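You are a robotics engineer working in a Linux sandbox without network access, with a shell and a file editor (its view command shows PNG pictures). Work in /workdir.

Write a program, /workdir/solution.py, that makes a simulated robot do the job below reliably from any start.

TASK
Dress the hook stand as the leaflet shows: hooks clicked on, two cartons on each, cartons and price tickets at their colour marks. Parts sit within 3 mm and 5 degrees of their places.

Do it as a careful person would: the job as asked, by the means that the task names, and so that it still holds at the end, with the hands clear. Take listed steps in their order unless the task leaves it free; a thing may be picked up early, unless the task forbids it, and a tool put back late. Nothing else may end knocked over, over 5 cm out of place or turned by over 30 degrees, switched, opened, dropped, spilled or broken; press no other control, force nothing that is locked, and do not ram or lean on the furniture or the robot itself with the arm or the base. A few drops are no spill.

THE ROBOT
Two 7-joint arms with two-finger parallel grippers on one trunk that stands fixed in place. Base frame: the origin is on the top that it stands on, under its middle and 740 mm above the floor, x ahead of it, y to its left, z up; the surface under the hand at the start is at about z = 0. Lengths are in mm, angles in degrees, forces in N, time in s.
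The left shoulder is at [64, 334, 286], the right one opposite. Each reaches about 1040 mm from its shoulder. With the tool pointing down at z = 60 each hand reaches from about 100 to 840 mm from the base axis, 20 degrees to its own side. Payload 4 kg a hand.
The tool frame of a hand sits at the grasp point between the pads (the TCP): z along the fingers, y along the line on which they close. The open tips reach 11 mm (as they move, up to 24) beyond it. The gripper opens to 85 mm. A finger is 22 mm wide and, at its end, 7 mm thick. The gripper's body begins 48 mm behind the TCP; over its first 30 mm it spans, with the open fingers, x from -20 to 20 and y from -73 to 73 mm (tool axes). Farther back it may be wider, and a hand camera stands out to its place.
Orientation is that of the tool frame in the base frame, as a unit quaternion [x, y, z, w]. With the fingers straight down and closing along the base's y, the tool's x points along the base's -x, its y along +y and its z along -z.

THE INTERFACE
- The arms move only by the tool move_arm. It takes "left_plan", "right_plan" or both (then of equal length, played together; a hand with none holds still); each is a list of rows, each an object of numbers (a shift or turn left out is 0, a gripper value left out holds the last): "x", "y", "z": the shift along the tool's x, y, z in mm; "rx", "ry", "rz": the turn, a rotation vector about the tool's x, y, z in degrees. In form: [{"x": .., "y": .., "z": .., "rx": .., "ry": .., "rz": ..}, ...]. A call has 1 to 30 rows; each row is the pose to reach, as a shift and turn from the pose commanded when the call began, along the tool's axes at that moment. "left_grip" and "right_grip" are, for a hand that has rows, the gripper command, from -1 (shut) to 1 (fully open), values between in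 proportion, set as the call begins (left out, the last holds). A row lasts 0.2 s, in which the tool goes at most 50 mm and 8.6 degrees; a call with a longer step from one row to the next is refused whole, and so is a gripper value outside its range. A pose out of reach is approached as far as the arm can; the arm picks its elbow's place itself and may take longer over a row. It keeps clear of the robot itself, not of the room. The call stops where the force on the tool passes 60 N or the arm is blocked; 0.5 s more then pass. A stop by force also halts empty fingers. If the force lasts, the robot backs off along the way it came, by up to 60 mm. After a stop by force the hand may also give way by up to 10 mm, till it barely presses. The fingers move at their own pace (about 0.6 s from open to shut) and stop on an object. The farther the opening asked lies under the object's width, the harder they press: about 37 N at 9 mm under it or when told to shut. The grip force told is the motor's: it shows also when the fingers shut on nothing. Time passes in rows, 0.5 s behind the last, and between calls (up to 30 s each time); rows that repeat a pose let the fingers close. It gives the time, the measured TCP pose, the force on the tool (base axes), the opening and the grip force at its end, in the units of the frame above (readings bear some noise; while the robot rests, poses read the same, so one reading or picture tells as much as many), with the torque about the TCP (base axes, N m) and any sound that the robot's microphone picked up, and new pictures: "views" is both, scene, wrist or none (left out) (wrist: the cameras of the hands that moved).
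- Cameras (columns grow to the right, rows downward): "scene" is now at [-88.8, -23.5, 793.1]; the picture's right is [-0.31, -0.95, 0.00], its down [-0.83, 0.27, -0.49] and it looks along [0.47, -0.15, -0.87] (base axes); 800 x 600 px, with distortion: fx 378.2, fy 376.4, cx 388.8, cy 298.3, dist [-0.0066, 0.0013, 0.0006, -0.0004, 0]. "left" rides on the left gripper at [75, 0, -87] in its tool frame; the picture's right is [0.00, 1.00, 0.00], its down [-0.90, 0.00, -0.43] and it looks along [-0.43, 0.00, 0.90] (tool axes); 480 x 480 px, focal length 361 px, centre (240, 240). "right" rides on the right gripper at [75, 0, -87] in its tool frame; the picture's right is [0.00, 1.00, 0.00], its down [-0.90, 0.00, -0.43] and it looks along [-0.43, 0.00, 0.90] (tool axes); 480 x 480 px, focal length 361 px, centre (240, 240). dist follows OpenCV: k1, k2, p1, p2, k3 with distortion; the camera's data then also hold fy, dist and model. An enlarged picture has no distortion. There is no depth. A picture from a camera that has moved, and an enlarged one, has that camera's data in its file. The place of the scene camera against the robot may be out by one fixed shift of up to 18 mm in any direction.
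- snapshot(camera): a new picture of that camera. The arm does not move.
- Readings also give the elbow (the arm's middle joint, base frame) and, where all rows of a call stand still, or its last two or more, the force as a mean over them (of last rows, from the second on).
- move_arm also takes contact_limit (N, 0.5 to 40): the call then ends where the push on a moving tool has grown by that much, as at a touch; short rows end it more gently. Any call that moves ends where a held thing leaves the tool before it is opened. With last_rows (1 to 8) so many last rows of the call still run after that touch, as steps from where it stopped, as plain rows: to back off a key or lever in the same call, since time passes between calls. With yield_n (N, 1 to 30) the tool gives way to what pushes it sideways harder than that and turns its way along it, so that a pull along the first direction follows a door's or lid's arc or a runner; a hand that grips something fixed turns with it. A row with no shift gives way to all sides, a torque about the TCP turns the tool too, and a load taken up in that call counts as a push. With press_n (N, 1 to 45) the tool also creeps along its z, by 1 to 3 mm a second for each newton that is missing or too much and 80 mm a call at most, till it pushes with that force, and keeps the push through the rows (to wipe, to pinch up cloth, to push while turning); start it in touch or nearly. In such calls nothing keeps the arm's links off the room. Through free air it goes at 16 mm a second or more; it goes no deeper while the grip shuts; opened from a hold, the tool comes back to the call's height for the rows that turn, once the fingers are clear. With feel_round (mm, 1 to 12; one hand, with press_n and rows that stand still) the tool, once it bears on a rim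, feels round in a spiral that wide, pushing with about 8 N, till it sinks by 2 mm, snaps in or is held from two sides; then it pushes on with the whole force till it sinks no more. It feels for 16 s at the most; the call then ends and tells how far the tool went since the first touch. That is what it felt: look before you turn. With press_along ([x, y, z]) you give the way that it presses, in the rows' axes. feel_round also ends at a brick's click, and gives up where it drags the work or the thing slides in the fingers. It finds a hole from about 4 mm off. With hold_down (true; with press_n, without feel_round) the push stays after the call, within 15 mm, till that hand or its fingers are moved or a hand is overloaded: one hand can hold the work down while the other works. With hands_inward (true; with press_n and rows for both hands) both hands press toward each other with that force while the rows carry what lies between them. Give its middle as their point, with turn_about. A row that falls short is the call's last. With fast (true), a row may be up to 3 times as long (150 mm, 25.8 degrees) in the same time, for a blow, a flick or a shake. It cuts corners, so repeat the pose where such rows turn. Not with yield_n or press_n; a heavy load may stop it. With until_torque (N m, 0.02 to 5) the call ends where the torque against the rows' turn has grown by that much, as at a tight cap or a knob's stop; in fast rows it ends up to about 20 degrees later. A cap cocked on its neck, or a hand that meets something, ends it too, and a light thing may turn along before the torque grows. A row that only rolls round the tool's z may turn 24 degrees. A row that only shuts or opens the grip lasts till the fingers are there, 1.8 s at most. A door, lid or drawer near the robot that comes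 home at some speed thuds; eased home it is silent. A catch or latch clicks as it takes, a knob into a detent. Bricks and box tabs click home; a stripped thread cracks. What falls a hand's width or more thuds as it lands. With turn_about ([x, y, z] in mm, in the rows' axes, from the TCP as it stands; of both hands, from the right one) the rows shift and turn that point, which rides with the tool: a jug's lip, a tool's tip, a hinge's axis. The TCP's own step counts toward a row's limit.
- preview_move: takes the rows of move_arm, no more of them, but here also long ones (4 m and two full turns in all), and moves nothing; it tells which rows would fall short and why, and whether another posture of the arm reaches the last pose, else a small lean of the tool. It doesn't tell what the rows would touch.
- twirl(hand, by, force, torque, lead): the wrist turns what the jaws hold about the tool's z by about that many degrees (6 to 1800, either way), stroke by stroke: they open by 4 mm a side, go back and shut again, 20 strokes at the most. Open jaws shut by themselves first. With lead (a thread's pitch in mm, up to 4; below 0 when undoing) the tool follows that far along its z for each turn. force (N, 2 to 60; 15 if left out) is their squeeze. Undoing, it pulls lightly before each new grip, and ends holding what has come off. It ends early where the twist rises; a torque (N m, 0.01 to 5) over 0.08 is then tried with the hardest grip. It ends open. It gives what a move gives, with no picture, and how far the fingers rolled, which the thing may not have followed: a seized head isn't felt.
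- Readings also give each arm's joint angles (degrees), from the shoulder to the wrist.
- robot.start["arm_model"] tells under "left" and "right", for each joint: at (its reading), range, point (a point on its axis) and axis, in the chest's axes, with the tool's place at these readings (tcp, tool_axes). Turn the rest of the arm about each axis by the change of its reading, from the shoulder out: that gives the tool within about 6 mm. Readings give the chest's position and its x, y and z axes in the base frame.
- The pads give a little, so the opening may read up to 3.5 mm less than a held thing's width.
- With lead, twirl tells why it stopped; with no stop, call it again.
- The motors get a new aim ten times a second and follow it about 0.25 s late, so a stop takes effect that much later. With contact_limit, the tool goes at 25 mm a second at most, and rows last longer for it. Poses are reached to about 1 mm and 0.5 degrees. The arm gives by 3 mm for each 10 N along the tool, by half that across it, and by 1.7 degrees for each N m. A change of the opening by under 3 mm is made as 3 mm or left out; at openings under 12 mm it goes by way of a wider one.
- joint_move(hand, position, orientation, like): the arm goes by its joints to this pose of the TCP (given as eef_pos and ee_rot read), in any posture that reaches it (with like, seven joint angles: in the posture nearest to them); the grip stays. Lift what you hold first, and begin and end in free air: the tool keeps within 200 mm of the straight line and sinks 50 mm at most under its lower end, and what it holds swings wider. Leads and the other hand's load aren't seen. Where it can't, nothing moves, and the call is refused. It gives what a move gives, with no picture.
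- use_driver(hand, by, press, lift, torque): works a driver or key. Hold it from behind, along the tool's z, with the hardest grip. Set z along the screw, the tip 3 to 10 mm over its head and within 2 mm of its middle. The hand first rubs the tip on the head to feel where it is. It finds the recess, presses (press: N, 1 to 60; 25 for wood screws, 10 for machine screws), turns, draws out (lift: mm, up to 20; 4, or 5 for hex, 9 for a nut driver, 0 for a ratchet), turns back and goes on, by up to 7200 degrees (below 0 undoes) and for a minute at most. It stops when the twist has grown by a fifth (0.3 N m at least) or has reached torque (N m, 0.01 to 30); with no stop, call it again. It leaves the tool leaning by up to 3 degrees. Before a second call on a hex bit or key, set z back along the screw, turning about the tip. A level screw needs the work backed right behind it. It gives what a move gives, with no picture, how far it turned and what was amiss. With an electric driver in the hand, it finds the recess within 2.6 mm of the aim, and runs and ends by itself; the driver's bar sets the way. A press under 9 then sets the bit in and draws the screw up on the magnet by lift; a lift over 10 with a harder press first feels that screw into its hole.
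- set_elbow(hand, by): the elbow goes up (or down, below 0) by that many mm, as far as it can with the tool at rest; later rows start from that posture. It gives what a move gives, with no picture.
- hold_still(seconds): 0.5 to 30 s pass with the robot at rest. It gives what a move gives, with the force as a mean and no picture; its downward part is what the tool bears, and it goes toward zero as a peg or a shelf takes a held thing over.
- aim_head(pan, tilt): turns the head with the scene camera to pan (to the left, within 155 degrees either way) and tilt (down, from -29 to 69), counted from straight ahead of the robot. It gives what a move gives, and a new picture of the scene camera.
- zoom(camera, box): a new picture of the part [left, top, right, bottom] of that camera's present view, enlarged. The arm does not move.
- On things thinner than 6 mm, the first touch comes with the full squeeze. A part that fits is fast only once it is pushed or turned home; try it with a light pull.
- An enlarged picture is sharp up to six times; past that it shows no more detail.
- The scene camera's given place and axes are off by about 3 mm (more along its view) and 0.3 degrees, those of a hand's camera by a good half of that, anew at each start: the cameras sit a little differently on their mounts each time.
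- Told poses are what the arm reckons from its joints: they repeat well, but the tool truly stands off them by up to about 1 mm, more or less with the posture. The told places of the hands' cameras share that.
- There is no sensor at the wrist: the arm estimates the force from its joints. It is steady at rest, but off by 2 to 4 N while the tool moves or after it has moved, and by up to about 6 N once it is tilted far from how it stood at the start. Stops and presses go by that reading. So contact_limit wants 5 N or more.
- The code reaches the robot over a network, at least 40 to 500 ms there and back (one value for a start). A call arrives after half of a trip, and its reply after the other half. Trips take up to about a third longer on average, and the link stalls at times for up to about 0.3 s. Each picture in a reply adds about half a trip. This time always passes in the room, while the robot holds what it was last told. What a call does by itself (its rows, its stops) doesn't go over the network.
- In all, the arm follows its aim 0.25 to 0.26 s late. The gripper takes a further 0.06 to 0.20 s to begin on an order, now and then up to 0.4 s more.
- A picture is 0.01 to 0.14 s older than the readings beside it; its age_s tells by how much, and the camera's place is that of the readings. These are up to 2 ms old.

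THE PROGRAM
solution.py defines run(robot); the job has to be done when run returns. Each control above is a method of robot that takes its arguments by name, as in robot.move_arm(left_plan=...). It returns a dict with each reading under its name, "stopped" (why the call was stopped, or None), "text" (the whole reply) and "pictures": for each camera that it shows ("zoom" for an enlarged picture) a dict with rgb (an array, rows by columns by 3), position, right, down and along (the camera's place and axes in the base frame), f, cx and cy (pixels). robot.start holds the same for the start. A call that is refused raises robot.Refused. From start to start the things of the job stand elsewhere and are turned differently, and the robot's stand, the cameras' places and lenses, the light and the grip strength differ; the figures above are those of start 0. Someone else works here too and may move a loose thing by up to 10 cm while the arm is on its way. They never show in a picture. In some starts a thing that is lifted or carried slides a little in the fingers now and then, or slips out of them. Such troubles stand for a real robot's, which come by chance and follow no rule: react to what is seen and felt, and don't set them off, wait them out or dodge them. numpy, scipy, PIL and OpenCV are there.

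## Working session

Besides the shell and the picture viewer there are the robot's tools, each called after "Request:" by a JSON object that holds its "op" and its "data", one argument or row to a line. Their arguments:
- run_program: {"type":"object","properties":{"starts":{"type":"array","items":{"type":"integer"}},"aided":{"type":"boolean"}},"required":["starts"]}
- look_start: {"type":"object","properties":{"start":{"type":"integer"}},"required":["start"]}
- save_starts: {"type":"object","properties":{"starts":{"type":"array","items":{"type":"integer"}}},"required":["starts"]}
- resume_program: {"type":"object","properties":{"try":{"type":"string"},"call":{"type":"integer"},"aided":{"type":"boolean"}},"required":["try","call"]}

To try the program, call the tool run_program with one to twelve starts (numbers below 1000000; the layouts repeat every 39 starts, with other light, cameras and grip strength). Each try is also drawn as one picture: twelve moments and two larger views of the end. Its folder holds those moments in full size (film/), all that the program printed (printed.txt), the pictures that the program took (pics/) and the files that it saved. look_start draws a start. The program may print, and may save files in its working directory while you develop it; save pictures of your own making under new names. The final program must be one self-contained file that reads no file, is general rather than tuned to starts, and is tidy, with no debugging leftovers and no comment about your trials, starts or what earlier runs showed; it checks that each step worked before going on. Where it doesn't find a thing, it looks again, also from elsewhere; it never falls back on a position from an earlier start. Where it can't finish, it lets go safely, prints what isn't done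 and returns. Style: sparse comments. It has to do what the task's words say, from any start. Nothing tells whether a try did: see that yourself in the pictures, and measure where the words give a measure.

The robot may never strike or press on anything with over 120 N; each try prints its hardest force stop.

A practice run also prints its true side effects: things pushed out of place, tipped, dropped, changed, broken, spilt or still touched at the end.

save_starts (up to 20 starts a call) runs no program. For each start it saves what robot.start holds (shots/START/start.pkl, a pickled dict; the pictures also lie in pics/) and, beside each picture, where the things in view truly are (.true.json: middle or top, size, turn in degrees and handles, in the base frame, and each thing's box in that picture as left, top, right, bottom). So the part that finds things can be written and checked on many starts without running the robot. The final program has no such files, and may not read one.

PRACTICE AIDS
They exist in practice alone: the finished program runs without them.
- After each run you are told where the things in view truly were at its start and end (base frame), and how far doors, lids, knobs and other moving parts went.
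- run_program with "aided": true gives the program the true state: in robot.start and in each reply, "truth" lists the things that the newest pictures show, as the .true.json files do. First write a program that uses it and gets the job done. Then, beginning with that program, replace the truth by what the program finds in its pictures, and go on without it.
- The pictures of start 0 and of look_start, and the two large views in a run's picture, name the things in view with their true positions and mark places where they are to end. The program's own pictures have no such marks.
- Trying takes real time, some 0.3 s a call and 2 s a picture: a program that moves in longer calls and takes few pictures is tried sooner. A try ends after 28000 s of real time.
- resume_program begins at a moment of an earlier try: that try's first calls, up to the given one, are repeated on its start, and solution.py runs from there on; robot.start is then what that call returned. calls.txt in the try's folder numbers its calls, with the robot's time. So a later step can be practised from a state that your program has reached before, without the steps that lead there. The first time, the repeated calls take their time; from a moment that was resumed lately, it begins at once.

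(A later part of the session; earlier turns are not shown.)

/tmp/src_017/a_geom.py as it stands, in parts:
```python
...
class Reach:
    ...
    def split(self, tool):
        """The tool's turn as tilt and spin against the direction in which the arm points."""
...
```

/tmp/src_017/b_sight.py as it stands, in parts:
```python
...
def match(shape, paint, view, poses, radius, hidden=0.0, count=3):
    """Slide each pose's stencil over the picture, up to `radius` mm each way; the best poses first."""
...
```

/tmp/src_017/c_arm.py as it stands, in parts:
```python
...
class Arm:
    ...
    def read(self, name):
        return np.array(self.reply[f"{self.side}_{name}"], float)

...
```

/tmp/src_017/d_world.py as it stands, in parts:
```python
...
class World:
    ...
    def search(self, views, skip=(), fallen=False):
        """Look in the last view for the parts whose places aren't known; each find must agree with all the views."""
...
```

```bash
cd /workdir && sed -n 1,310p src/f_work.py
```

```text
# ---------------------------------------------------------------- looking about

def head_search(robot):
    """The head's view and the stand in it; the head turns if the stand isn't in sight."""
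    picture, (pan, tilt) = robot.start["pictures"]["scene"], robot.start["head pan, tilt"]
    for turn in (0, 25, -25, 55, -55):
        if turn:
            picture = robot.aim_head(pan=float(pan + turn), tilt=float(tilt))["pictures"]["scene"]
        view = View(picture, camera_of(picture))
        result = find_stand(view, itertools.product(range(160, 520, 110), range(-440, 441, 110)))
        if result.support > 0.5:
            return view, level(result.X, 0.0)
    raise Trouble("the stand is not in sight")


class Scout:
    """Takes the nearer arm about the table and keeps the world up to date with what its camera sees."""

    def __init__(self, robot):
        head, stand = head_search(robot)
        self.arm, self.other = sorted((Arm(robot, side) for side in ("left", "right")),
                                      key=lambda arm: np.linalg.norm(arm.reach.shoulder - stand[:3, 3]))
        self.world = World(stand, self.arm.reach.shoulder, self.other.reach.shoulder)
        self.world.chart(head)
        self.load = self.in_hand = None
        self.came_from = self.arm.tool

    def planner(self, *without):
        return Planner(self.arm.reach, self.world, (self.load, *without))

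    def make_room(self):
        x, y, _ = self.other.reach.shoulder
        self.other.fold(pose(x + 400, y, 1020, pitch=-110, roll=180))

    def balls(self, opening=0.0):
        balls = hand_balls(round(max(self.arm.gap, opening)))
        return np.vstack([balls, load_balls(self.load.shape, self.in_hand)]) if self.load else balls

    def travel(self, B, opening=None):
        """Go to B by a clear way and take a picture there."""
        arm = self.arm
        for _ in range(3):
            arm.straighten()
            arcs = self.planner().route(arm.tool, B, self.balls(opening or 0.0), bool(self.load), self.came_from)
            self.came_from = arm.aim = arm.tool
            arm.go(*arcs, opening=opening, look=True)
            note("travel", len(arcs), six(arm.tool), np.round(apart(arm.tool, B), 1), arm.read("joint angles").round(), "sag", round(arm.sag()))
            if max(apart(arm.tool, B)) < 6 and not arm.is_wound_up():
                if arm.sag() > 70:
                    arm.straighten()
                return arm.view
        raise Trouble("the arm falls short")

    def viewpoints(self, target, distance, sides, slants):
        planner, reach, balls = self.planner(), self.arm.reach, self.balls(0.0 if self.load else FULL_GAP)
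        for side, slant in itertools.product(sides, slants):
            B = looking(target, distance, side, slant)
            if reach.room(B) > 4 and reach.lean(B) > -14 and lowest(B, balls) > LAYER + 15 and planner.gap(B, balls) > 18:
                yield B

    def view_of(self, target, distance, sides, slants, suits=None):
        """A picture from the first of these viewpoints that suits and that the hand gets to."""
        for B in filter(suits or (lambda _: True), self.viewpoints(target, distance, sides, slants)):
            with contextlib.suppress(Trouble):
                return self.travel(B, None if self.load else FULL_GAP)
        raise Trouble("there is no place to look from")

    def calibrate(self):
        """Three views of the stand give its place, the camera's seat on the hand and the order of the colours."""
        arm, world = self.arm, self.world
        for _ in range(3):
            S = world.stand
            sides = heading(S) + np.array([-65, 0, 65]) * np.sign(-arm.reach.shoulder[1])
            views = [self.view_of(carry(S, (70, 0, 40)), 430, side + np.array([0, 25, -25, 50, -50]), (30, 20, 40, 10))
                     for side in sides]
            told = views[0].camera
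            result = fit(STAND, "stand", S, views, (20, 20, 0.1, 0.02, 0.02, 3), 12, mount=(2, 2, 3, 0.2, 0.2, 0.2))
            shown, count = world.marks(views, result.X)
            world.colours = [COLOURS[i] for i in shown.argmax(1)]
            note("calibrate", six(result.X), np.round(result[1:], 2), world.colours, shown.max(1).round(), count)
            if result.support > 0.75 and len(set(world.colours)) == len(COLOURS) and all(shown.max(1) > 0.6 * count):
                arm.trim = arm.trim @ inv(told) @ views[0].camera
                world.set_stand(level(result.X, 0.0))
                return views
            self.seek_stand(arm.view)
        raise Trouble("the stand and its marks can't be made out")

    def seek_stand(self, view):
        x, y, _ = carry(self.world.stand, STAND.middle)
        result = find_stand(view, itertools.product((x - 60, x + 60), (y - 60, y + 60)))
        note("seek stand", None if result.X is None else six(result.X), np.round(result[1:], 2))
        if result.support > 0.6:
            self.world.set_stand(level(result.X, 0.0))

    def sight_stand(self, reach=3.0):
        """Measure the stand in the newest picture; false if it isn't where it was."""
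        world, view = self.world, self.arm.view
        blocks = Boxes(world.things() + HEAD_POLE)
        result = fit(STAND, "stand", world.stand, [view], (reach, reach, 0.7, 0.15, 0.15, reach / 4), reach, blocks=blocks)
        shown, count = world.marks([view], result.X)
        astray = sum(row.sum() - row[COLOURS.index(colour)] for row, colour in zip(shown, world.colours))
        note("stand", six(result.X), np.round(result[1:], 2), round(astray), count.sum())
        if result.support < 0.64 and result.seen > 30 or astray > max(5, 0.3 * count.sum()):
            return False
        if result.seen > 70:
            world.set_stand(level(result.X, np.clip(result.X[2, 3], -2, 2)))
        return True

    def find_stand_again(self):
        for side in (0, 50, -50):
            S = self.world.stand
            view = self.view_of(carry(S, (60, 0, 40)), 520, (heading(S) + side, heading(S)), (15, 25, 5, 35))
            if not self.sight_stand():
                self.seek_stand(view)
            if self.sight_stand():
                return
        raise Trouble("the stand can't be found")

    def notice(self):
        self.world.check(self.arm.view, [self.load])
        self.world.search([self.arm.view], [self.load])

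    def hunt(self, wanted, limit, views=(), fallen=False):
        """Look over the table, the likeliest places first and from changing sides, while `wanted()` lists parts."""
        world, views, shoulder = self.world, list(views), self.arm.reach.shoulder
        fresh = 1.0 * (np.linalg.norm(CELLS - shoulder, axis=1) < 900)

        def worth(B):
            view = self.arm.foresee(B)
            novel = min((np.linalg.norm(view.eye - old.eye) / 250 for old in views), default=1.0)
            return want[world.in_sight(view)].sum() * (0.3 + 0.7 * min(novel, 1.0))

        for _ in range(limit):
            if not wanted():
                break
            want = world.likely(wanted()) * fresh
            target = CELLS[cv2.GaussianBlur(want.reshape(GRID.shape[:2]), (0, 0), 4).argmax()] + (0, 0, 20)
            sides = math.degrees(math.atan2(*(target - shoulder)[1::-1])) + np.array([0, 45, -45, 90, -90])
            poses = [B for distance in (430, 500) for B in self.viewpoints(target, distance, sides, (10, 30, -10, -30))]
            fresh *= 1 - 0.5 * (np.linalg.norm(CELLS - target, axis=1) < 120)
            for B in sorted(poses, key=worth, reverse=True)[:3]:
                with contextlib.suppress(Trouble):
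                    views.append(self.travel(B, FULL_GAP))
                    fresh[world.in_sight(views[-1])] *= 0.4
                    world.check(views[-1])
                    world.search(views, fallen=fallen)
                    world.chart(views[-1])
                    note("hunt", target.round(), len(world.known()))
                    break

    def survey(self):
        """Find the hooks, the cartons and the rack of tickets."""
        world = self.world
        views = self.calibrate()
        for n, view in enumerate(views, 1):
            world.search(views[n:] + views[:n])
            world.chart(view)

        def wanted():
            racked = any(part.shape is TICKET for part in world.known())
            return [part for part in world.parts if part.X is None and not (racked and part.shape is TICKET)]

        self.hunt(wanted, 10, views)


# ---------------------------------------------------------------- the work

CARTON_SQUEEZE = 5.5
SWING = 1.2
LOOSE = (3, 3, 1.5, 3, 2, 3)
SETTLED = {HOOK: LOOSE, CARTON: (3, 3, 0.5, 0.7, 1, 3), TICKET: (1, 1.5, 1.5, 1, 2, 1)}
SLIDES = sorted(itertools.product(range(0, 31, 6), range(-72, 73, 12)), key=lambda s: s[0] + abs(s[1]))


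class Dresser(Scout):
    def __init__(self, robot):
        super().__init__(robot)
        self.jobs, self.trail, self.glimpse = [], [], None

    def left(self):
        return [job for job in self.jobs if not any(part.job is job for part in self.world.parts)]

    def dress(self):
        """Do the steps in their order; within a step, the job that has been tried least."""
        self.make_room()
        self.survey()
        self.jobs, tries = jobs_for(self.world.colours), Counter()
        while self.left():
            step = self.left()[0].step
            job = min((job for job in self.left() if job.step == step), key=lambda job: tries[job.name])
            tries[job.name] += 1
            if tries[job.name] > 6:
                raise Trouble(f"the {job.name} can't be fitted")
            note("=====", job.name)
            try:
                self.do(job)
                if job.step > 0 and all(other.step > job.step for other in self.left()):
                    self.inspect()
            except Trouble as trouble:
                note("TROUBLE", trouble)
                self.back_out(job)
            if self.load:
                self.put_aside(job)

    def do(self, job):
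        for _ in range(4):
            plan = self.choose(job)
            threaded = plan.part.shape is CARTON and plan.part.on_stand is not None and plan.spot is None
            self.take(plan)
            if threaded:
                self.arm.go(self.arm.aim, look=True)
                self.sight_load(SLIDES[:1])
                return self.settle(job)
            self.lift()
            if plan.spot is None:
                return self.place(job)
            self.set_down(plan.spot)

    def place(self, job):
        """Fit the part in the hand; when that goes wrong and it is still held, draw back and try again."""
        for nudge in (0.0, 1.0, -1.0):
            self.check_hold(job)
            try:
                self.approach(job)
                return {HOOK: self.clip_on, CARTON: self.hang, TICKET: self.slot_in}[job.shape](job, nudge)
            except Trouble as trouble:
                note("trouble", trouble)
                self.back_out(job)
                if not self.load:
                    return

    def choose(self, job):
        kind = [p for p in self.world.parts if p.shape is job.shape and p.paint == job.paint and p.job is None]
        missing = [part for part in kind if part.X is None]
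        if any(part.last_seen is not None for part in missing) or missing == kind:
            self.hunt(lambda: missing if all(part.X is None for part in missing) else [], 10, fallen=True)
        kind = [part for part in kind if part.X is not None]
        kind = [part for part in kind if part.on_stand is not None and abs(part.on_stand[1, 3] - job.goal[1, 3]) < 30] or kind
        plans = list(filter(None, (self.planner(part).direct(part, part.X, job) for part in kind)))
        if not any(plan.worth > 10 for plan in plans):
            plans += filter(None, (self.planner(part).shifting(part, job) for part in kind))
        plans = plans or self.clearing(kind, job)
        if not plans:
            for part in kind:
                part.forget()
            raise Trouble("there is no way to take the part")
        return max(plans, key=lambda plan: plan.worth)

    def clearing(self, parts, job):
        """Plans to shift a loose neighbour that stands in the way."""
        plans = []
        for part, other in itertools.product(parts, self.world.known(parts)):
            if other.on_stand is None and np.linalg.norm(other.middle - part.middle) < 160:
                planner = self.planner(part, other)
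                if planner.direct(part, part.X, job) or planner.shifting(part, job):
                    plans += filter(None, [self.planner(other).shifting(other, None)])
        return plans

    def work(self, *legs, **how):
        """Move among things; the way is kept, to back out by it."""
        self.trail.append(self.arm.aim)
        return self.arm.go(*legs, **how)

    def retrace(self):
        while self.trail:
            self.arm.go(self.trail[-1], step=15)
            self.trail.pop()

    def back_out(self, job):
        """Back to free air. A part that has left the fingers is looked for at its place, else it counts as lost."""
        arm, below = self.arm, self.arm.tool[:3, 3] * (1, 1, 0)
        for _ in range(3):
            with contextlib.suppress(Trouble):
                arm.wait()
                self.retrace()
                break
        self.trail = []
        if self.load and not arm.holding():
            part, self.load = self.load, None
            part.forget()
            part.last_seen = below
            note("dropped", below.round())
            with contextlib.suppress(Trouble):
                if part.shape is job.shape and np.linalg.norm(below - (self.world.stand @ job.goal)[:3, 3]) < 200:
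                    self.view_of(carry(self.world.stand @ job.goal, part.shape.middle), 300, [heading(self.world.stand)], (35, 45, 25))
                    self.examine(part, job)

    def take(self, plan):
        """Look at the part from above its hold, go down and grip it."""
        arm, world, part, hold, X, descent = self.arm, self.world, plan.part, plan.hold, plan.X, plan.descent
        note("take", part.paint, six(X), "worth", round(plan.worth, 1), "lean", six(hold.tool)[3:], descent.opening, len(descent.way), None if plan.spot is None else six(plan.spot))

        def suits(tool):
            view = arm.foresee(tool)
            screens = Boxes([*HEAD_POLE, *world.own_base, *STAND.solid.at(world.stand)])
            return view.shows(carry(X, part.shape.hull), screens).mean() > 0.7 and shows_face(view, part.shape, X)

        for _ in range(3):
            if suits(descent.way[-1]):
                self.travel(descent.way[-1], descent.opening)
            else:
                side = math.degrees(math.atan2(*(descent.way[-1] @ CAMERA - X)[1::-1, 3]))
                self.view_of(part.middle, 330, side + np.array([0, 40, -40, 90, -90, 180]), (25, 40, 10), suits)
            self.notice()
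            if part.X is None:
                raise Trouble("the part has gone")
            result = world.measure(part, part.X, [arm.view], 3.0)
            shift = part.shape.differs(X, result.X)
            note("  part", six(result.X), np.round(result[1:], 2), round(shift, 1))
            if not is_likely(result, part.shape):
```

```bash
cd /workdir && sed -n 310,600p src/f_work.py; cat dev/trace.py dev/build.sh dev/replay.py dev/sum.py dev/edit.py
```

```text
            if not is_likely(result, part.shape):
                part.forget()
                raise Trouble("the part is not as it seemed")
            part.X = result.X
            X = min((part.X @ twin for twin in part.shape.twins), key=lambda Y: apart(X, Y)[1])
            descent = self.planner(part).taking(part.shape, X, hold)
            if descent.ease < 0.5:
                raise Trouble("there is no room for the hand")
            if shift < 10:
                break
        else:
            raise Trouble("the part doesn't stay in its place")
        tool, *way, top = descent.way
        if max(apart(arm.tool, top)) > 15:
            self.travel(top, descent.opening)
        elif abs(descent.opening - arm.gap) > 3 or shift > 3:
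            arm.go(top, opening=descent.opening)
        self.trail = [top]
        for M in [*way[::-1], tool]:
            first = between(arm.aim, M, min(1.0, 25 / max(apart(arm.aim, M)[0], 1)))
            if arm.go(first, M, touch=8) and apart(arm.tool, M)[0] > 2:
                raise Trouble("the hand met something")
            self.trail.append(M)
        self.trail.pop()
        arm.fingers(hold.width - CARTON_SQUEEZE if part.shape is CARTON else 0.0)
        note("  gap", arm.gap, arm.read("finger_force"), np.round(apart(arm.tool, tool), 1))
        if not arm.holding() or abs(arm.gap - hold.width) > 4:
            arm.fingers(descent.opening)
            raise Trouble("the grip missed")
        self.load, self.in_hand, self.glimpse, part.on_stand = part, inv(hold.tool), None, None

    def lift(self):
        arm = self.arm
        if arm.go(between(arm.aim, self.trail[-1], min(1.0, 14 / apart(arm.aim, self.trail[-1])[0])), touch=14):
            arm.fingers(arm.gap + 10)
            self.load = None
            raise Trouble("the part is stuck")
        self.trail[0] = raised(self.trail[0], max(0.0, LAYER + 30 - lowest(self.trail[0], self.balls())))
        arm.go(*self.trail[::-1], step=30, look=True)
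        self.trail = []
        self.sight_load()

    def lies_as_before(self):
        """Whether the print on the part in the hand is where the camera saw it last."""
        if self.arm.gap < 1.2:
            raise Trouble("the part has left the fingers")
        if self.glimpse is None or self.load.shape is HOOK:
            return False
        return same_print(self.glimpse[0], self.arm.view, self.load.shape.drawn.at(self.glimpse[1])[0])

    def sight_load(self, slides=SLIDES):
        """Measure how the part lies in the fingers."""
        arm, part, view, still = self.arm, self.load, self.arm.view, self.lies_as_before()
        tool, squeeze = view.camera @ inv(arm.mount), np.eye(4)
        pads, before, alike = tool @ pose(z=tip_reach(arm.gap) - 6), tool @ self.in_hand, self.world.alike(part)
        closing = np.abs(self.in_hand[1, :3]).argmax()
        spread, reach = np.array([4, 4, 4, 0.7, 0.7, 3 if part.shape is TICKET and closing else 0.7]), 4.0
        spread[[closing, closing + 3]] = 1.5, 6
        if still:
            spread, reach = np.minimum(spread, 0.3), 2.0
        if part.shape is CARTON:
            squeeze[closing, closing] = min(1.0, arm.gap / (2 * CARTON.solid.halves[0, closing]))
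        fits = []
        for sink, pitch in slides[:1] if still else slides:
            X = raised(pads @ pose(pitch=pitch) @ inv(pads) @ before, -sink)
            fits.append(fit(part.shape, part.paint, X @ squeeze, [view], spread, reach, frame(pads[:3, 3], X[:3, :3]), alike=alike))
            if fits[-1].support > 0.85 and fits[-1].fill > 0.5 and fits[-1].seen > 45:
                break
        best = max(fits, key=lambda result: merit(result) + 0.08 * (result is fits[0]) - 5 / (result.seen + 1))
        X = best.X @ inv(squeeze)
        note("  load", still, six(inv(before) @ X), np.round(best[1:], 2), len(fits))
        if not is_likely(best, part.shape):
            self.glimpse = None
            raise Trouble("the part can't be made out in the hand")
        part.X, self.in_hand, self.glimpse = X, inv(tool) @ X, (view, X)

    def hold(self):
        return Hold(inv(self.in_hand), round(self.arm.gap), 0.0)

    def bring(self, on_stand):
        return self.world.stand @ on_stand @ inv(self.in_hand)

    def check_hold(self, job):
        if self.planner().fitting(job, self.hold()) < 1:
            raise Trouble("the part can't be fitted as it is held")

    def approach(self, job):
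        """Bring the part before its place, and line it up by the camera."""
        self.travel(self.planner().gate(job, inv(self.in_hand)))
        self.sight_load()
        if not self.sight_stand(7.0):
            self.find_stand_again()
            raise Trouble("the stand has been moved")
        self.notice()
        self.check_hold(job)
        self.work(self.bring(job.near), step=25, look=True)
        self.line_up(job.near)

    def line_up(self, on_stand):
        """Close to the stand: see that the part hasn't slid, and correct its pose."""
        for _ in range(4):
            if self.load.shape is HOOK:
                self.sight_load()
            elif not self.lies_as_before():
                raise Trouble("the part has slid")
            self.load.X = self.arm.tool @ self.in_hand
            if not self.sight_stand():
                raise Trouble("the stand is not where it was")
            error = self.load.shape.differs(self.load.X, self.world.stand @ on_stand)
            note("  line up", six(inv(self.world.stand @ on_stand) @ self.load.X), round(error, 1))
            if error < 2.5:
                return
            if self.arm.go(self.bring(on_stand), touch=6, look=True):
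                raise Trouble("the part met something")
        raise Trouble("the part won't line up")

    def let_go(self, job):
        part = self.load
        self.arm.fingers(self.arm.gap + RELEASE[part.shape] + (part.shape is CARTON))
        part.X, part.on_stand = self.world.stand @ job.goal, job.goal
        self.load, self.trail = None, []
        return part

    def clip_on(self, job, nudge):
        arm, shift = self.arm, pose(0.6 * nudge)
        if self.work(self.bring(raised(job.near @ shift, -2)), self.bring(raised(job.goal @ shift, HOOK_LET_GO)), touch=7):
            raise Trouble("the hook caught on the rail")
        part = self.let_go(job)
        arm.go(raised(arm.aim, 45), step=15)
        self.press_home(part, job)

    def press_home(self, part, job):
        """Push the clip down with shut fingers until it clicks."""
        arm, world = self.arm, self.world
        presser = job.goal @ pose(-1, 0, 28, pitch=20, roll=180) @ pose(-11, 0, -tip_reach(0))
        arm.go(raised(world.stand @ presser, 25), opening=0, look=True)
        self.examine(part, job)
        if part.X is None or HOOK.differs(part.on_stand, job.goal) > 9:
            raise Trouble("the hook doesn't sit on the rail")
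        presser, arm.heard = world.stand @ presser, ""
        for force in (24, 34):
            self.work(raised(presser, 6), raised(presser, -force / 2), touch=force)
            note("  press", six(inv(presser) @ arm.tool), arm.read("force"), arm.heard)
            self.retrace()
            if "snap" in arm.heard:
                part.job, part.on_stand, part.X = job, job.goal, world.stand @ job.goal
                return arm.go(raised(presser, 50), opening=60)
        raise Trouble("the hook did not click")

    def hang(self, job, nudge):
        shift = pose(z=nudge)
        if self.work(self.bring(job.near @ shift @ pose(-2)), self.bring(self.threaded(job) @ shift), touch=6, look=True):
            raise Trouble("the carton caught on the hook")
        self.settle(job)

    @staticmethod
    def threaded(job):
        """Let go, a carton swings forward a little, as it bears on the sloping wire."""
        return job.goal @ pose(-SWING, 0, 3.5)

    def settle(self, job):
        arm, threaded = self.arm, self.threaded(job)
        self.line_up(threaded)
        arm.go(self.bring(threaded), self.bring(raised(threaded, -3.7)), step=2)
        part = self.let_go(job)
        self.withdraw(45, 35)
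        self.accept(part, job)

    def slot_in(self, job, nudge):
        """Lower the ticket; where it meets the slot's rim, try a little farther back and forward."""
        arm = self.arm
        self.trail.append(arm.aim)
        for shift in (-0.4, -1.2, 0.4, -2.0, 1.2):
            goal = job.goal @ pose(shift, yaw=2 * nudge)
            arm.go(self.bring(raised(goal, 13)), self.bring(raised(goal, -0.5)), touch=10)
            height = (inv(self.world.stand @ job.goal) @ arm.tool @ self.in_hand)[2, 3]
            note("  slot", shift, round(height, 1), arm.read("force"))
            if height < 3:
                break
            arm.go(raised(arm.aim, 5))
        else:
            raise Trouble("the ticket caught on its slot")
        part = self.let_go(job)
        self.withdraw(30, 70)
        self.accept(part, job)

    def withdraw(self, back, up):
        clear = self.arm.aim @ pose(z=-back)
        self.trail = [raised(clear, up), clear]
        self.arm.go(clear, raised(clear, up), step=15, look=True)
        self.trail = []

    def set_down(self, spot):
        arm, part = self.arm, self.load
        self.travel(hover(spot @ inv(self.in_hand), self.balls(), 30))
        self.sight_load()
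        self.notice()
        tool = spot @ inv(self.in_hand)
        if self.planner().taking(part.shape, raised(spot, 8), self.hold(), extras=(14,)).ease < 1:
            raise Trouble("there is no room to set the part down")
        self.work(raised(tool, arm.aim[2, 3] - tool[2, 3] - 15), raised(tool, 15), step=20)
        arm.go(raised(tool, -0.3), touch=6)
        self.release(spot)

    def release(self, X):
        arm, part = self.arm, self.load
        arm.fingers(min(arm.gap + 14, FULL_GAP))
        part.X, part.spread, self.load = X, RESTING, None
        arm.go(raised(arm.aim, 35), step=10)
        arm.go(self.trail[0], look=True)
        self.trail = []
        self.notice()

    def put_aside(self, job):
        """Set the held part down on a free place: properly if it can be made out, else by touch."""
        part = self.load
        spots = self.planner().free_spots(self.arm.tool[:3, 3])
        for rest, cell in [*zip(part.shape.rests, itertools.repeat(None)), *zip(itertools.repeat(None), spots[:4])]:
            try:
                if rest is not None:
                    spot = self.planner().parking(part, self.hold(), rest, spots, None)
                    if spot is not None:
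                        self.set_down(spot)
                else:
                    self.travel(moved(self.arm.tool, cell + (0, 0, 220) - self.arm.tool[:3, 3]))
                    self.work(raised(self.arm.aim, -lowest(self.arm.aim, hand_balls(self.arm.gap))), touch=6)
                    self.release(self.arm.tool @ self.in_hand)
                    part.forget()
            except Trouble as trouble:
                note("aside", trouble)
                self.back_out(job)
            if not self.load:
                return
        raise Trouble("there is nowhere to set the part down")

    def examine(self, part, job, views=None):
        """Measure a part at or near its place on the stand; if it isn't there, it counts as lost."""
        world, y = self.world, job.goal[1, 3]
        part.X = world.stand @ job.goal
        if views is None:
            self.sight_stand()
        starts = {HOOK: [job.goal @ pose(0, 0, z, pitch=pitch) for z in (8, 14, 20) for pitch in (0, 15)],
                  CARTON: [hanging(x, y) for x in range(14, int(HOOK_TIP), 6)],
                  TICKET: [job.goal @ pose(0, 0, z, roll=roll) for z in (0, 4, 9) for roll in (0, 8, -8)]}[part.shape]
        taken = [other.X for other in world.known([part]) if other.on_stand is not None and other.shape is part.shape]
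        fits = []
        for start, spread in [(job.goal, SETTLED[part.shape]), *((start, LOOSE) for start in starts)]:
            fits.append(world.measure(part, world.stand @ start, views or [self.arm.view], 3.5, spread))
            if any(part.shape.differs(other, fits[-1].X) < 12 for other in taken):
                fits.pop()
            elif fits[-1].support > 0.8 and fits[-1].fill > 0.5:
                break
        best = max(fits, key=lambda result: merit(result) + 0.08 * (result is fits[0]), default=Fit(None, 0.0, 0, 0.0))
        note("  examine", job.name, None if best.X is None else six(inv(world.stand @ job.goal) @ best.X), np.round(best[1:], 2), len(fits))
        if not is_likely(best, part.shape):
            part.forget()
        else:
            part.X, part.on_stand, part.spread = best.X, inv(world.stand) @ best.X, LOOSE

    def accept(self, part, job, views=None):
        """Count the job as done if the part sits right; one picture alone is trusted less than several."""
        self.examine(part, job, views)
        part.job = None
        if part.X is not None:
            distance, angle = apart(part.on_stand, job.goal, part.shape.middle)
            note("  off", np.round(carry(part.on_stand, part.shape.middle) - carry(job.goal, part.shape.middle), 1), round(angle, 1))
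            if max(distance / 2.3, angle / 4) < (1 if views else 2):
                part.job = job

    def inspect(self):
        """Measure the cartons and tickets from several sides; those that don't sit right are to be done again."""
        world, views = self.world, []
        for y, side, slant in ((-100, -25, 50), (0, 0, 20), (100, 25, 50)):
            S = world.stand
            views.append(self.view_of(carry(S, (60, y, 90)), 370, heading(S) + np.array([side, 0]), (slant, 35, 20)))
            if not self.sight_stand(5.0):
                self.find_stand_again()
                views = [self.arm.view]
        for part in world.parts:
            if part.job and part.shape is not HOOK:
                self.accept(part, part.job, views)


def run(robot):
    dresser = Dresser(robot)
    try:
        dresser.dress()
    except Trouble as trouble:
        print(trouble)
    print("left:", [job.name for job in dresser.left()])


# ---- development only: record and trace
import pickle as _pickle, time as _time, traceback as _tb
_run = run
class _Tap:
    def __init__(s, robot):
        s.r, s.Refused, s.start, s.log, s.n = robot, robot.Refused, robot.start, [], 0
        s.keep('start', {}, robot.start)
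    def keep(s, name, args, reply):
        r = dict(reply)
        if r.get('pictures'):
            r['pictures'] = {k: dict(p, rgb=cv2.imencode('.png', np.ascontiguousarray(p['rgb']))[1]) for k, p in r['pictures'].items()}
        with open('replies.pkl', 'ab') as f: _pickle.dump((name, args, r), f)
    def __getattr__(s, name):
        def call(**args):
            try:
                reply = getattr(s.r, name)(**args)
            except s.Refused as e:
                s.keep(name, args, {'refused': str(e)}); note('REFUSED', name, str(e)[:200]); raise
            s.n += 1; _T['n'] = s.n; _T['clock'] = reply.get('clock', _T['clock'])
            s.keep(name, args, reply)
            h = [l for l in reply.get('text', '').split('\n') if l.startswith('heard')]
            if reply.get('stopped') or h: note('  !', (reply.get('stopped') or '')[:150], h)
            return reply
        return call
_T = dict(n=0, clock=0)
def note(*a):
    with open('trace.txt', 'a') as f: print(f"[{_T['n']:3d} {_T['clock']:6.1f}]", *a, file=f)
import warnings as _w; _w.simplefilter('ignore'); np.set_printoptions(suppress=True, linewidth=200)
def six(X):
    return np.round([*X[:3, 3], *Rotation.from_matrix(X[:3, :3]).as_euler('ZYX', degrees=True)], 1).tolist()
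def run(robot):
    t = _time.process_time()
    try:
        _run(_Tap(robot))
    except Exception:
        note(_tb.format_exc()); print(_tb.format_exc())
    print('calls', _T['n'], 'clock', _T['clock'], 'cpu', round(_time.process_time() - t))
#!/bin/bash
# build.sh [extra file]: development build with tracing
cd /workdir
python3 - "$@" <<'PY'
import glob,sys
parts=[open(f).read() for f in sorted(glob.glob('src/*.py'))+sys.argv[1:]]
open('solution.py','w').write('\n\n'.join(parts)+open('dev/trace.py').read())
PY
python3 -m py_compile solution.py
"""Replays a run's replies through the run's own solution.py; keeps, for each picture, the view and the world as it stood after it."""
import sys, pickle, copy, os, re
sys.path.insert(0, '/workdir/dev')
import lib
from lib import *
def snapshots(run):
    cache = f'/tmp/snap_{run}.pkl'
    if not os.path.exists(cache):
        src = open(f'/workdir/runs/{run}/solution.py').read().split('# ---- development only')[0]
        G = dict(note=lambda *a: None, six=six, __name__='old'); exec(src, G)
        R = Fake(run); out = {}; D = []
        kinds = {G['HOOK']: 'hook', G['CARTON']: 'carton', G['TICKET']: 'ticket'}
        class Tap:
            start, Refused = R.start, R.Refused
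            def __getattr__(s, name):
                def call(**a):
                    keep(); return getattr(R, name)(**a)
                return call
        def keep():
            if not D or not hasattr(D[0], 'world'): return
            d = D[0]; v = d.arm.view; r = R.log[min(R.i, len(R.log) - 1)][2]
            if v is None or d.arm.side not in (r.get('pictures') or {}): return
            out[R.i] = dict(side=d.arm.side, camera=v.camera, balance=v.balance, hand=v.hand, tool=v.camera @ inv(d.arm.mount), gap=d.arm.gap, stand=d.world.stand, in_hand=d.in_hand,
                world={k: copy.deepcopy(getattr(d.world, k)) for k in ('bare', 'top', 'room', 'strangers', 'colours', 'unsearched')}, shoulder=d.arm.reach.shoulder, mount=d.arm.mount,
                parts=[(kinds[p.shape], p.paint, p.X, p is d.load, p.on_stand) for p in d.world.parts])
        init = G['Scout'].__init__
        def hook(s, robot): D.append(s); init(s, robot)
        G['Scout'].__init__ = hook
        G['print'] = lambda *a: None
        try: G['run'](Tap())
        except BaseException as e: print('replay ended:', repr(e)[:100]); keep()
        pickle.dump(out, open(cache, 'wb'))
    return pickle.load(open(cache, 'rb'))
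SH = dict(hook=HOOK, carton=CARTON, ticket=TICKET)
class Run:
    def __init__(s, run):
        s.snap, s.log = snapshots(run), replies(run)
    def view(s, n):
        d = s.snap[max(m for m in s.snap if m <= n)]; n = max(m for m in s.snap if m <= n); v = View(s.log[n][2]['pictures'][d['side']], d['camera'], d['balance'], Arm.fingers_at(d['tool'], d['gap'])); v.d = d
        return v
    def world(s, n):
        d = s.snap[max(m for m in s.snap if m <= n)]; b = np.array([60., -330 if d['side'] == 'right' else 330, 286]); W = World(d['stand'], b, b * (1, -1, 1)); W.load = None
        W.top = (d['stand'][:2, 3] + (-490, -700), d['stand'][:2, 3] + (250, 700))
        if 'world' in d:
            W = World(d['stand'], d['shoulder'], d['shoulder'] * (1, -1, 1)); W.load = None
            for k, x in d['world'].items(): setattr(W, k, x)
        W.reach = Reach(s.log[0][2]['arm_model'][d['side']], np.array(s.log[0][2]['chest position']))
        for p, (k, c, X, held, on) in zip(W.parts, d['parts']):
            p.X, p.on_stand = X, on
            if held: W.load = p
        return W
    def show(s, n, k=1.25):
        n = max(m for m in s.snap if m <= n)
        v, W = s.view(n), s.world(n); im = draw(v, [], k)
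        for p in W.known():
            im = np.where((d := draw(v, [(p.shape, p.X, (255, 0, 255) if p is W.load else (255, 255, 0))], k, blocks=Boxes(W.screens([p])))) != draw(v, [], k), d, im)
        im = np.where((d := draw(v, [(STAND, W.stand, (0, 255, 0))], k, blocks=Boxes(W.things()))) != draw(v, [], k), d, im)
        im = im[::-1, ::-1].copy(); cv2.putText(im, str(n), (5, 20), 0, .7, (255, 255, 255), 2)
        return im
if __name__ == '__main__':
    r = Run(sys.argv[1]); ns = [int(a) for a in sys.argv[2:]]; k = 1.25 if len(ns) < 7 else .94
    grid([r.show(n, k) for n in ns], 3 if len(ns) < 7 else 4)
"""sum.py PREFIX: troubles per run"""
import sys,glob,re
for d in sorted((d for a in sys.argv[1:] for d in glob.glob(f'/workdir/runs/{a}*')),key=lambda d:[int(x) for x in re.findall(r'\d+',d)]):
    L=open(d+'/trace.txt').read().splitlines(); job=''; print('##',d.split('/')[-1],L[-1][:12])
    for l in L:
        if '=====' in l: job=l.split('===== ')[1]
        elif re.search(r'TROUBLE|trouble|dropped|aside|lost|REFUSED|Error|seek stand|thud|pop|crack|left the tool',l): print('  ',job,'|',l[:170])
        elif 'slot' in l and 'slot 0.0' not in l: print('  ',job,'|',l[:100])
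        elif '  off ' in l:
            v=[float(x) for x in re.findall(r'-?\d+\.\d*',l.split('off')[1])]
            if sum(x*x for x in v[:3])**.5>2 or v[3]>3.5: print('  ',job,'|',l[:100])
        elif '  load ' in l:
            v=eval(re.search(r'load \w+ (\[.*?\])',l).group(1))
            if max(map(abs,v))>3.5: print('  ',job,'|',l[:120])
        elif ' take ' in l and not l.endswith('None'): print('  ',job,'| shift',l[:170])
A,B,C,D,E,F=['/workdir/src/'+n+'.py' for n in ('a_geom','b_sight','c_arm','d_world','e_plan','f_work')]
def sub(path, old, new):
    s=open(path).read()
    assert s.count(old)==1, (path, s.count(old), old)
    open(path,'w').write(s.replace(old,new))
def cut(path, start, end, new):
    """replace from start up to (not including) end"""
    s=open(path).read()
    assert s.count(start)==1, (path, s.count(start), start)
    i=s.index(start); j=len(s) if end is None else s.index(end,i+len(start))
    open(path,'w').write(s[:i]+new+s[j:])
```

```bash
cd /workdir && ls runs | tail -30; cat dev/lib.py; python3 dev/sum.py 017_start11 017_start13 | cut -c1-200 | head -120
```

```text
011_start19
011_start20
011_start4
012_start0
013_start0
013_start1
013_start2
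013_start3
014_start0
014_start1
015_start0
015_start1
015_start2
015_start3
015_start4
015_start5
016_start2
016_start4
016_start5
016_start6
016_start7
016_start8
017_start10
017_start11
017_start12
017_start13
017_start14
017_start15
017_start6
017_start9
"""Loads the program's parts into one namespace, and saved pictures / truth."""
import glob, json, pickle, sys, os
import numpy as np, cv2
def source():
    return '\n\n'.join(open(f).read() for f in sorted(glob.glob('/workdir/src/*.py')))
for _f in sorted(glob.glob('/workdir/src/*.py')):
    exec(compile(open(_f).read(), _f, 'exec'), globals())
def picture(path):
    path = path[:-4] if path.endswith('.png') else path
    c = json.load(open(path + '.json'))
    for k in ('position', 'right', 'down', 'along'): c[k] = np.array(c[k], float)
    c['rgb'] = cv2.imread(path + '.png')[:, :, ::-1].copy()
    return c
def start(n): return pickle.load(open(f'/workdir/shots/{n}/start.pkl', 'rb'))
NAMES = {'plaster': 'red', 'floss': 'green', 'bud': 'blue', 'hair tie': 'yellow'}
def truth_pose(t):
    c = t['centre']
    if 'hook' in t['name'] and 'stand' not in t['name']:
        return 'hook', 'metal', pose(c[0], c[1], 0.6, t['yaw'] - 90) @ pose(-40, 0, 0, pitch=5)
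    for k in ('carton', 'ticket'):
        if t['name'].endswith(k):
            return k, NAMES[t['name'][:-len(k) - 1]], pose(c[0], c[1], t['foot_top_z'][0], t['yaw'] - 90)
    if 'hook stand' in t['name']:
        return 'stand', 'dark', pose(c[0], c[1], 0, t['yaw'] - 90) @ pose(-50)
    return t['name'], None, pose(*c, t['yaw'])
def truth(n):
    seen = {}
    for f in glob.glob(f'/workdir/shots/{n}/pics/*.true.json'):
        for t in json.load(open(f))['things']: seen[(t['name'], tuple(t['centre']))] = t
    return [truth_pose(t) for t in seen.values()]
def draw(view, items, k=2, rot=False, blocks=None):
    """items: (shape, X, bgr)"""
    im = cv2.resize(np.clip(view.rgb[:, :, ::-1], 0, 255).astype(np.uint8), None, fx=k, fy=k, interpolation=cv2.INTER_CUBIC)
    for shape, X, col in items:
        e = view.edges(shape, X, 'metal', 1, blocks or NOTHING)
        if e is None: continue
        for (u, v), o in zip(view.project(e[0])[0] * k, e[5]):
            cv2.circle(im, (int((u - .5) * 16), int((v - .5) * 16)), 14 if o else 8, col, -1, cv2.LINE_AA, 4)
    return im[::-1, ::-1].copy() if rot else im
def classes(view):
    col = dict(table=(120, 160, 180), metal=(255, 255, 255), red=(0, 0, 255), green=(0, 200, 0), blue=(255, 80, 0), yellow=(0, 230, 255))
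    return np.clip(sum(view.paint(k)[..., None] * np.array(c) for k, c in col.items()), 0, 255).astype(np.uint8)
def grid(ims, cols, path='/tmp/m.png'):
    h, w = max(i.shape[0] for i in ims), max(i.shape[1] for i in ims)
    ims = [np.pad(i, ((0, h - i.shape[0]), (0, w - i.shape[1]), (0, 0))) for i in ims]
    while len(ims) % cols: ims.append(ims[0] * 0)
    cv2.imwrite(path, np.vstack([np.hstack(ims[i:i + cols]) for i in range(0, len(ims), cols)]))
def six(X):
    return np.round([*X[:3, 3], *Rotation.from_matrix(X[:3, :3]).as_euler('ZYX', degrees=True)], 1).tolist()
np.set_printoptions(suppress=True, linewidth=200)
def replies(run):
    out = []
    with open(f'/workdir/runs/{run}/replies.pkl', 'rb') as f:
        while True:
            try: name, args, r = pickle.load(f)
            except EOFError: return out
            for p in (r.get('pictures') or {}).values(): p['rgb'] = cv2.imdecode(p['rgb'], 1)
            out.append((name, args, r))
class Fake:
    class Refused(Exception): pass
    class End(BaseException): pass
    def __init__(s, run, upto=10**9):
        s.log = replies(run); s.start = s.log[0][2]; s.i = 0; s.upto = upto
    def __getattr__(s, name):
        def call(**args):
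            s.i += 1
            if s.i >= min(len(s.log), s.upto + 1): raise Fake.End('end of record')
            n, a, r = s.log[s.i]
            if n != name: raise Fake.End(f'call {s.i}: recorded {n}, now {name}')
            if 'refused' in r: raise Fake.Refused(r['refused'])
            return r
        return call
def views_of(run, side):
    R = Fake(run); arm = Arm(R, side); out = []
    for i, (name, a, r) in enumerate(R.log[1:], 1):
        if side in (r.get('pictures') or {}) and side + '_eef_pos' in r:
            arm.take_in(r); v = arm.develop(); v.n = i; v.tool = arm.tool; out.append(v)
    return R, arm, out

NOTES = False
def note(*a):
    if NOTES: print(*a)
## 017_start11 [296  769.0]
   hook at the yellow mark | shift [ 57  148.7] take metal [35.2, -467.3, 0.6, 33.1, 5.2, -0.0] worth 2.0 lean [-90.0, 32.0, 180.0] 36.3 2 [109.2, -740.0, 0.6, -0.1, 5.0, 0.0]
   front red carton | [140  329.9]   ! stopped in row 16 (right hand): the held thing left the tool; the commanded pose is now the measured one ['heard: thud']
   front red carton | [140  329.9] trouble stopped in row 16 (right hand): the held thing left the tool; the commanded pose is now the measured one
   front red carton | [141  331.4] dropped [ 313. -330.    0.]
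   front red carton | [176  404.2] TROUBLE there is no way to take the part
   red ticket | [192  442.5] TROUBLE there is no way to take the part
   green ticket | [202  465.3]   slot -0.4 -0.9 [-0.7 -1.4  1. ]
   blue ticket | [210  484.6]   load False [-0.0, 0.1, -3.7, 0.5, 0.6, -0.1] [ 0.89 63.    0.88] 1
   blue ticket | [212  488.6]   slot -0.4 -0.4 [-1.  -2.6 -0.6]
   yellow ticket | [222  510.4]   slot -0.4 -1.0 [-3.4 -1.   1.7]
   red ticket | [238  566.0] TROUBLE there is no way to take the part
   red ticket | [252  617.1] TROUBLE there is no way to take the part
   red ticket | [269  681.9] TROUBLE there is no way to take the part
   red ticket | [279  712.6] TROUBLE there is no way to take the part
   red ticket | [296  769.0] TROUBLE there is no way to take the part
## 017_start13 [120  334.5]
   hook at the yellow mark | [ 75  206.4]   ! stopped in row 3 (right hand): the held thing left the tool; the commanded pose is now the measured one []
   hook at the yellow mark | [ 75  206.4] trouble stopped in row 3 (right hand): the held thing left the tool; the commanded pose is now the measured one
   hook at the yellow mark | [ 78  209.5] dropped [ 306. -122.    0.]
   hook at the yellow mark | shift [ 79  211.3] take metal [303.1, -121.4, 151.5, 0.2, -1.0, -0.2] worth 2.0 lean [90.0, 0.0, 180.0] 36.3 2 [72.1, 127.0, 0.6, 25.1, 5.0, 0.0]
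   hook at the yellow mark | [ 84  221.5] TROUBLE the part can't be made out in the hand
   hook at the yellow mark | [ 85  223.7]   !  ['heard: thud']
   hook at the yellow mark | [ 85  223.7] dropped [ 303. -123.    0.]
   hook at the yellow mark | shift [ 88  241.1] take metal [301.5, -166.7, 42.0, -170.1, 21.1, 179.3] worth -15.5 lean [180.0, -60.0, -0.0] 52 4 [-35.5, 168.6, 28.9, 155.1, 13.0, 180.0]
   hook at the yellow mark | [ 96  260.8]   load False [-2.4, 0.3, -0.8, 0.1, 13.7, -0.1] [ 0.9  31.    0.82] 78
   hook at the yellow mark | [ 97  263.1]   ! stopped in row 6 (right hand): the held thing left the tool; the commanded pose is now the measured one ['heard: thud']
   hook at the yellow mark | [ 97  263.1] TROUBLE stopped in row 6 (right hand): the held thing left the tool; the commanded pose is now the measured one
   hook at the yellow mark | [ 98  264.8] dropped [250.  -4.   0.]
   hook at the yellow mark | shift [103  291.4] take blue [203.6, 26.8, 7.5, 12.3, -0.3, -0.3] worth 2.0 lean [0.0, 0.0, 180.0] 72 2 [100.0, 140.0, 0.0, 0.1, 0.0, 0.0]
   hook at the yellow mark | [109  306.8]   load False [4.8, 0.3, -2.1, -0.3, -10.5, -0.4] [ 0.98 80.    0.86] 1
   hook at the yellow mark | [111  310.3]   ! stopped in row 5 (right hand): the held thing left the tool; the commanded pose is now the measured one ['heard: thud']
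   hook at the yellow mark | [111  310.3] TROUBLE stopped in row 5 (right hand): the held thing left the tool; the commanded pose is now the measured one
   hook at the yellow mark | [113  313.5] dropped [104. 139.   0.]
   hook at the yellow mark | shift [113  313.5] take metal [176.3, -23.1, 27.3, -77.7, 11.5, -179.3] worth -12.8 lean [180.0, -16.0, -0.0] 52 2 [127.2, 127.4, 28.0, 155.1, 0.0, 180.0]
   hook at the yellow mark | [115  318.6]   lost red [238.1, 33.5, 6.8, -173.1, 0.8, -0.5] [ 0.21 71.    0.48]
   hook at the yellow mark | [116  324.1] TROUBLE the hand met something
   hook at the yellow mark | shift [118  327.7] take metal [177.0, -23.8, 27.3, -77.9, 11.9, -179.3] worth -12.6 lean [180.0, -16.0, -0.0] 52 2 [127.2, 127.4, 28.0, 155.1, 0.0, 180.0]
   hook at the yellow mark | [120  334.5] TROUBLE the hand met something
```

View /workdir/runs/017_start13/film.png

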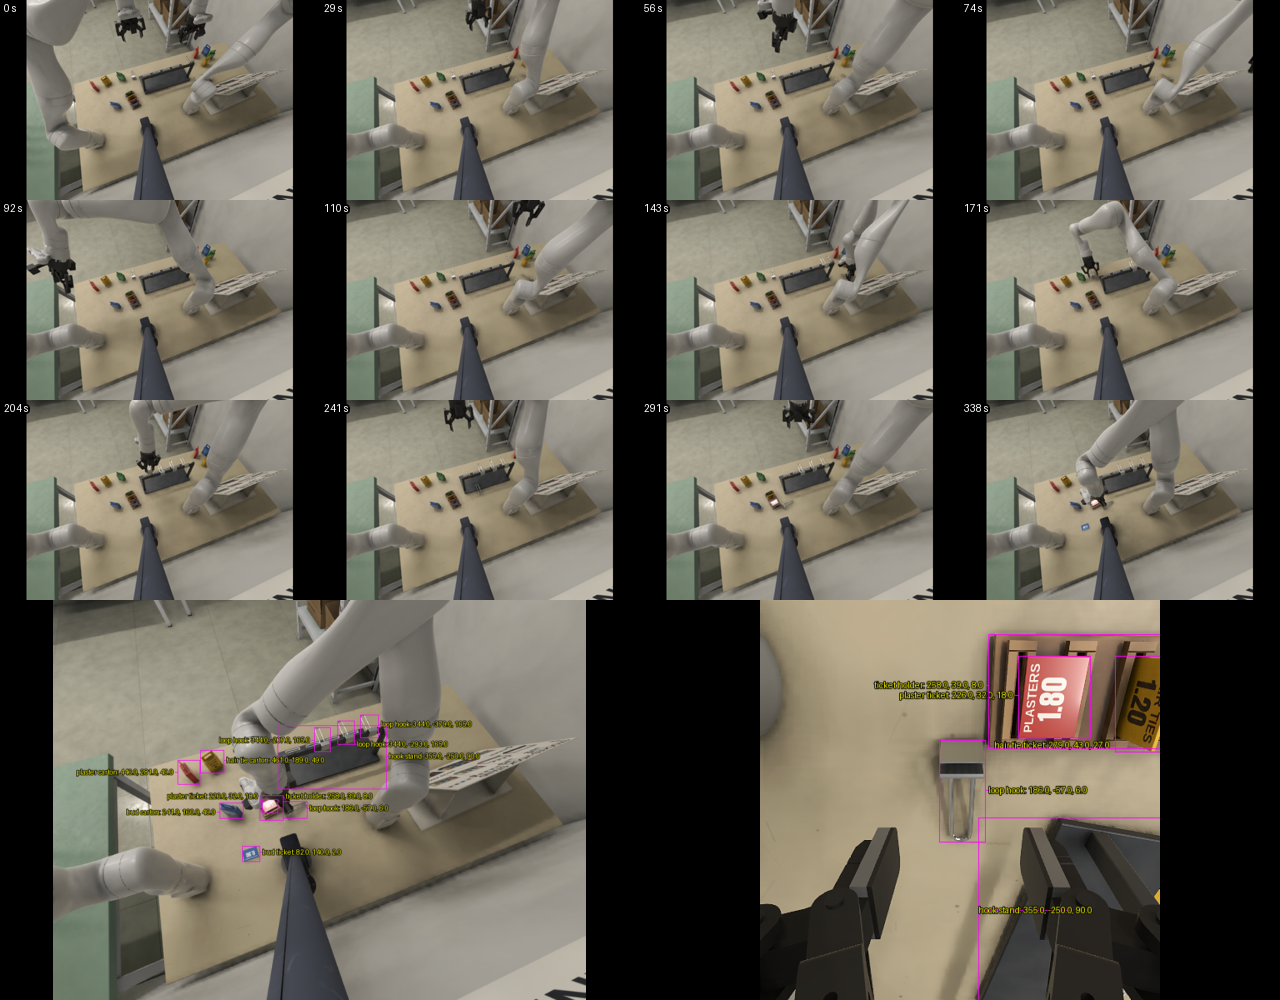

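```bash
cd /workdir && cat > dev/slips.py <<'EOF'
import sys,glob,re
for d in sorted((d for a in sys.argv[1:] for d in glob.glob(f'/workdir/runs/{a}*')),key=lambda d:[int(x) for x in re.findall(r'\d+',d)]):
    L=open(d+'/trace.txt').read().splitlines(); job=''; out=[]; n=0; t0=0
    for l in L:
        m=re.match(r'\[\s*(\d+)\s+([\d.]+)\]',l)
        if not m: continue
        t=float(m.group(2))
        if '=====' in l: job=l.split('===== ')[1]
        elif '  gap ' in l: t0=t; n+=1; first=True
        elif 'left the tool' in l and '!' in l or 'thud' in l and '!' in l: out.append(f'#{n} {job[:12]} DROP +{t-t0:.1f}s')
        elif '  load ' in l:
            v=eval(re.search(r'load \w+ (\[.*?\])',l).group(1))
            if max(map(abs,v[:3]))>2.5 or max(map(abs,v[3:]))>5: out.append(f'#{n} {job[:12]} slide +{t-t0:.1f}s {v}')
    print(d.split('/')[-1],n,'carries'); [print('    ',o) for o in out]
EOF
python3 dev/slips.py 015 016 017
```

```text
015_start0 17 carries
015_start1 16 carries
015_start2 8 carries
     #1 hook at the  slide +2.7s [-21.9, -1.4, 22.5, -1.9, 73.0, -1.9]
     #2 hook at the  DROP +2.7s
015_start3 4 carries
015_start4 0 carries
015_start5 18 carries
     #16 green ticket slide +3.5s [1.3, -3.6, -0.2, 0.7, 0.5, -1.5]
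016_start2 16 carries
     #6 back red car DROP +16.0s
     #9 back yellow  slide +6.2s [0.1, 0.5, -4.9, 0.0, 0.6, 0.3]
     #11 back green c DROP +17.7s
     #16 front green  slide +3.7s [12.7, -0.6, -1.0, 0.2, -36.6, -0.1]
016_start4 21 carries
     #6 back green c slide +5.8s [-1.0, -0.4, -5.3, 0.0, 1.0, -0.4]
     #9 front red ca slide +5.5s [-1.0, -0.7, -5.2, 0.1, 1.9, -0.4]
     #10 front green  slide +13.1s [-0.4, -0.2, -7.0, 0.0, 0.5, -0.1]
     #14 front green  slide +5.9s [-0.7, -0.2, -4.7, 0.0, 0.6, -0.2]
     #18 front blue c slide +28.3s [-0.7, -0.6, -5.5, 0.0, 0.7, -0.5]
     #18 front blue c DROP +31.2s
     #18 front blue c DROP +34.9s
016_start5 19 carries
     #18 yellow ticke slide +3.6s [0.9, 3.3, 2.8, 0.8, -0.1, 3.9]
016_start6 2 carries
016_start7 20 carries
016_start8 16 carries
017_start6 18 carries
017_start9 19 carries
017_start10 18 carries
     #1 hook at the  slide +3.6s [3.1, 0.4, 1.2, -0.0, -0.7, 0.1]
     #15 red ticket slide +3.6s [-2.4, 0.8, -2.9, 0.2, 1.1, -0.2]
     #16 green ticket slide +3.5s [-3.3, 0.6, 3.2, 2.3, 6.6, 0.4]
     #17 yellow ticke slide +21.0s [-0.9, 0.1, -3.9, 1.3, 0.5, -0.1]
     #18 yellow ticke slide +16.2s [0.0, -0.2, -3.9, 0.5, -0.2, -0.4]
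017_start11 17 carries
     #10 front red ca DROP +6.6s
     #16 blue ticket slide +5.7s [-0.0, 0.1, -3.7, 0.5, 0.6, -0.1]
017_start12 18 carries
     #7 back red car slide +7.7s [-0.6, 0.0, -5.2, 0.1, 0.6, -0.0]
     #10 back yellow  slide +6.0s [-0.7, 0.0, -2.7, 0.1, 0.5, 0.0]
     #12 front green  slide +3.1s [-1.6, -0.2, -3.1, 0.1, 1.2, 0.1]
     #14 front yellow slide +3.2s [-1.5, -0.2, -4.9, 0.0, 1.3, 0.0]
017_start13 7 carries
     #4 hook at the  DROP +8.9s
     #5 hook at the  DROP +4.5s
     #6 hook at the  slide +4.0s [-2.4, 0.3, -0.8, 0.1, 13.7, -0.1]
     #6 hook at the  DROP +6.3s
     #7 hook at the  slide +2.7s [4.8, 0.3, -2.1, -0.3, -10.5, -0.4]
     #7 hook at the  DROP +6.2s
017_start14 17 carries
     #10 front green  slide +7.2s [-0.7, -0.1, -5.5, 0.0, 0.8, -0.1]
     #14 red ticket slide +2.9s [-1.5, 0.7, -3.8, 0.3, -0.1, -0.2]
     #16 blue ticket slide +6.0s [0.2, -0.2, -2.7, -0.5, 0.1, -0.3]
017_start15 16 carries
```

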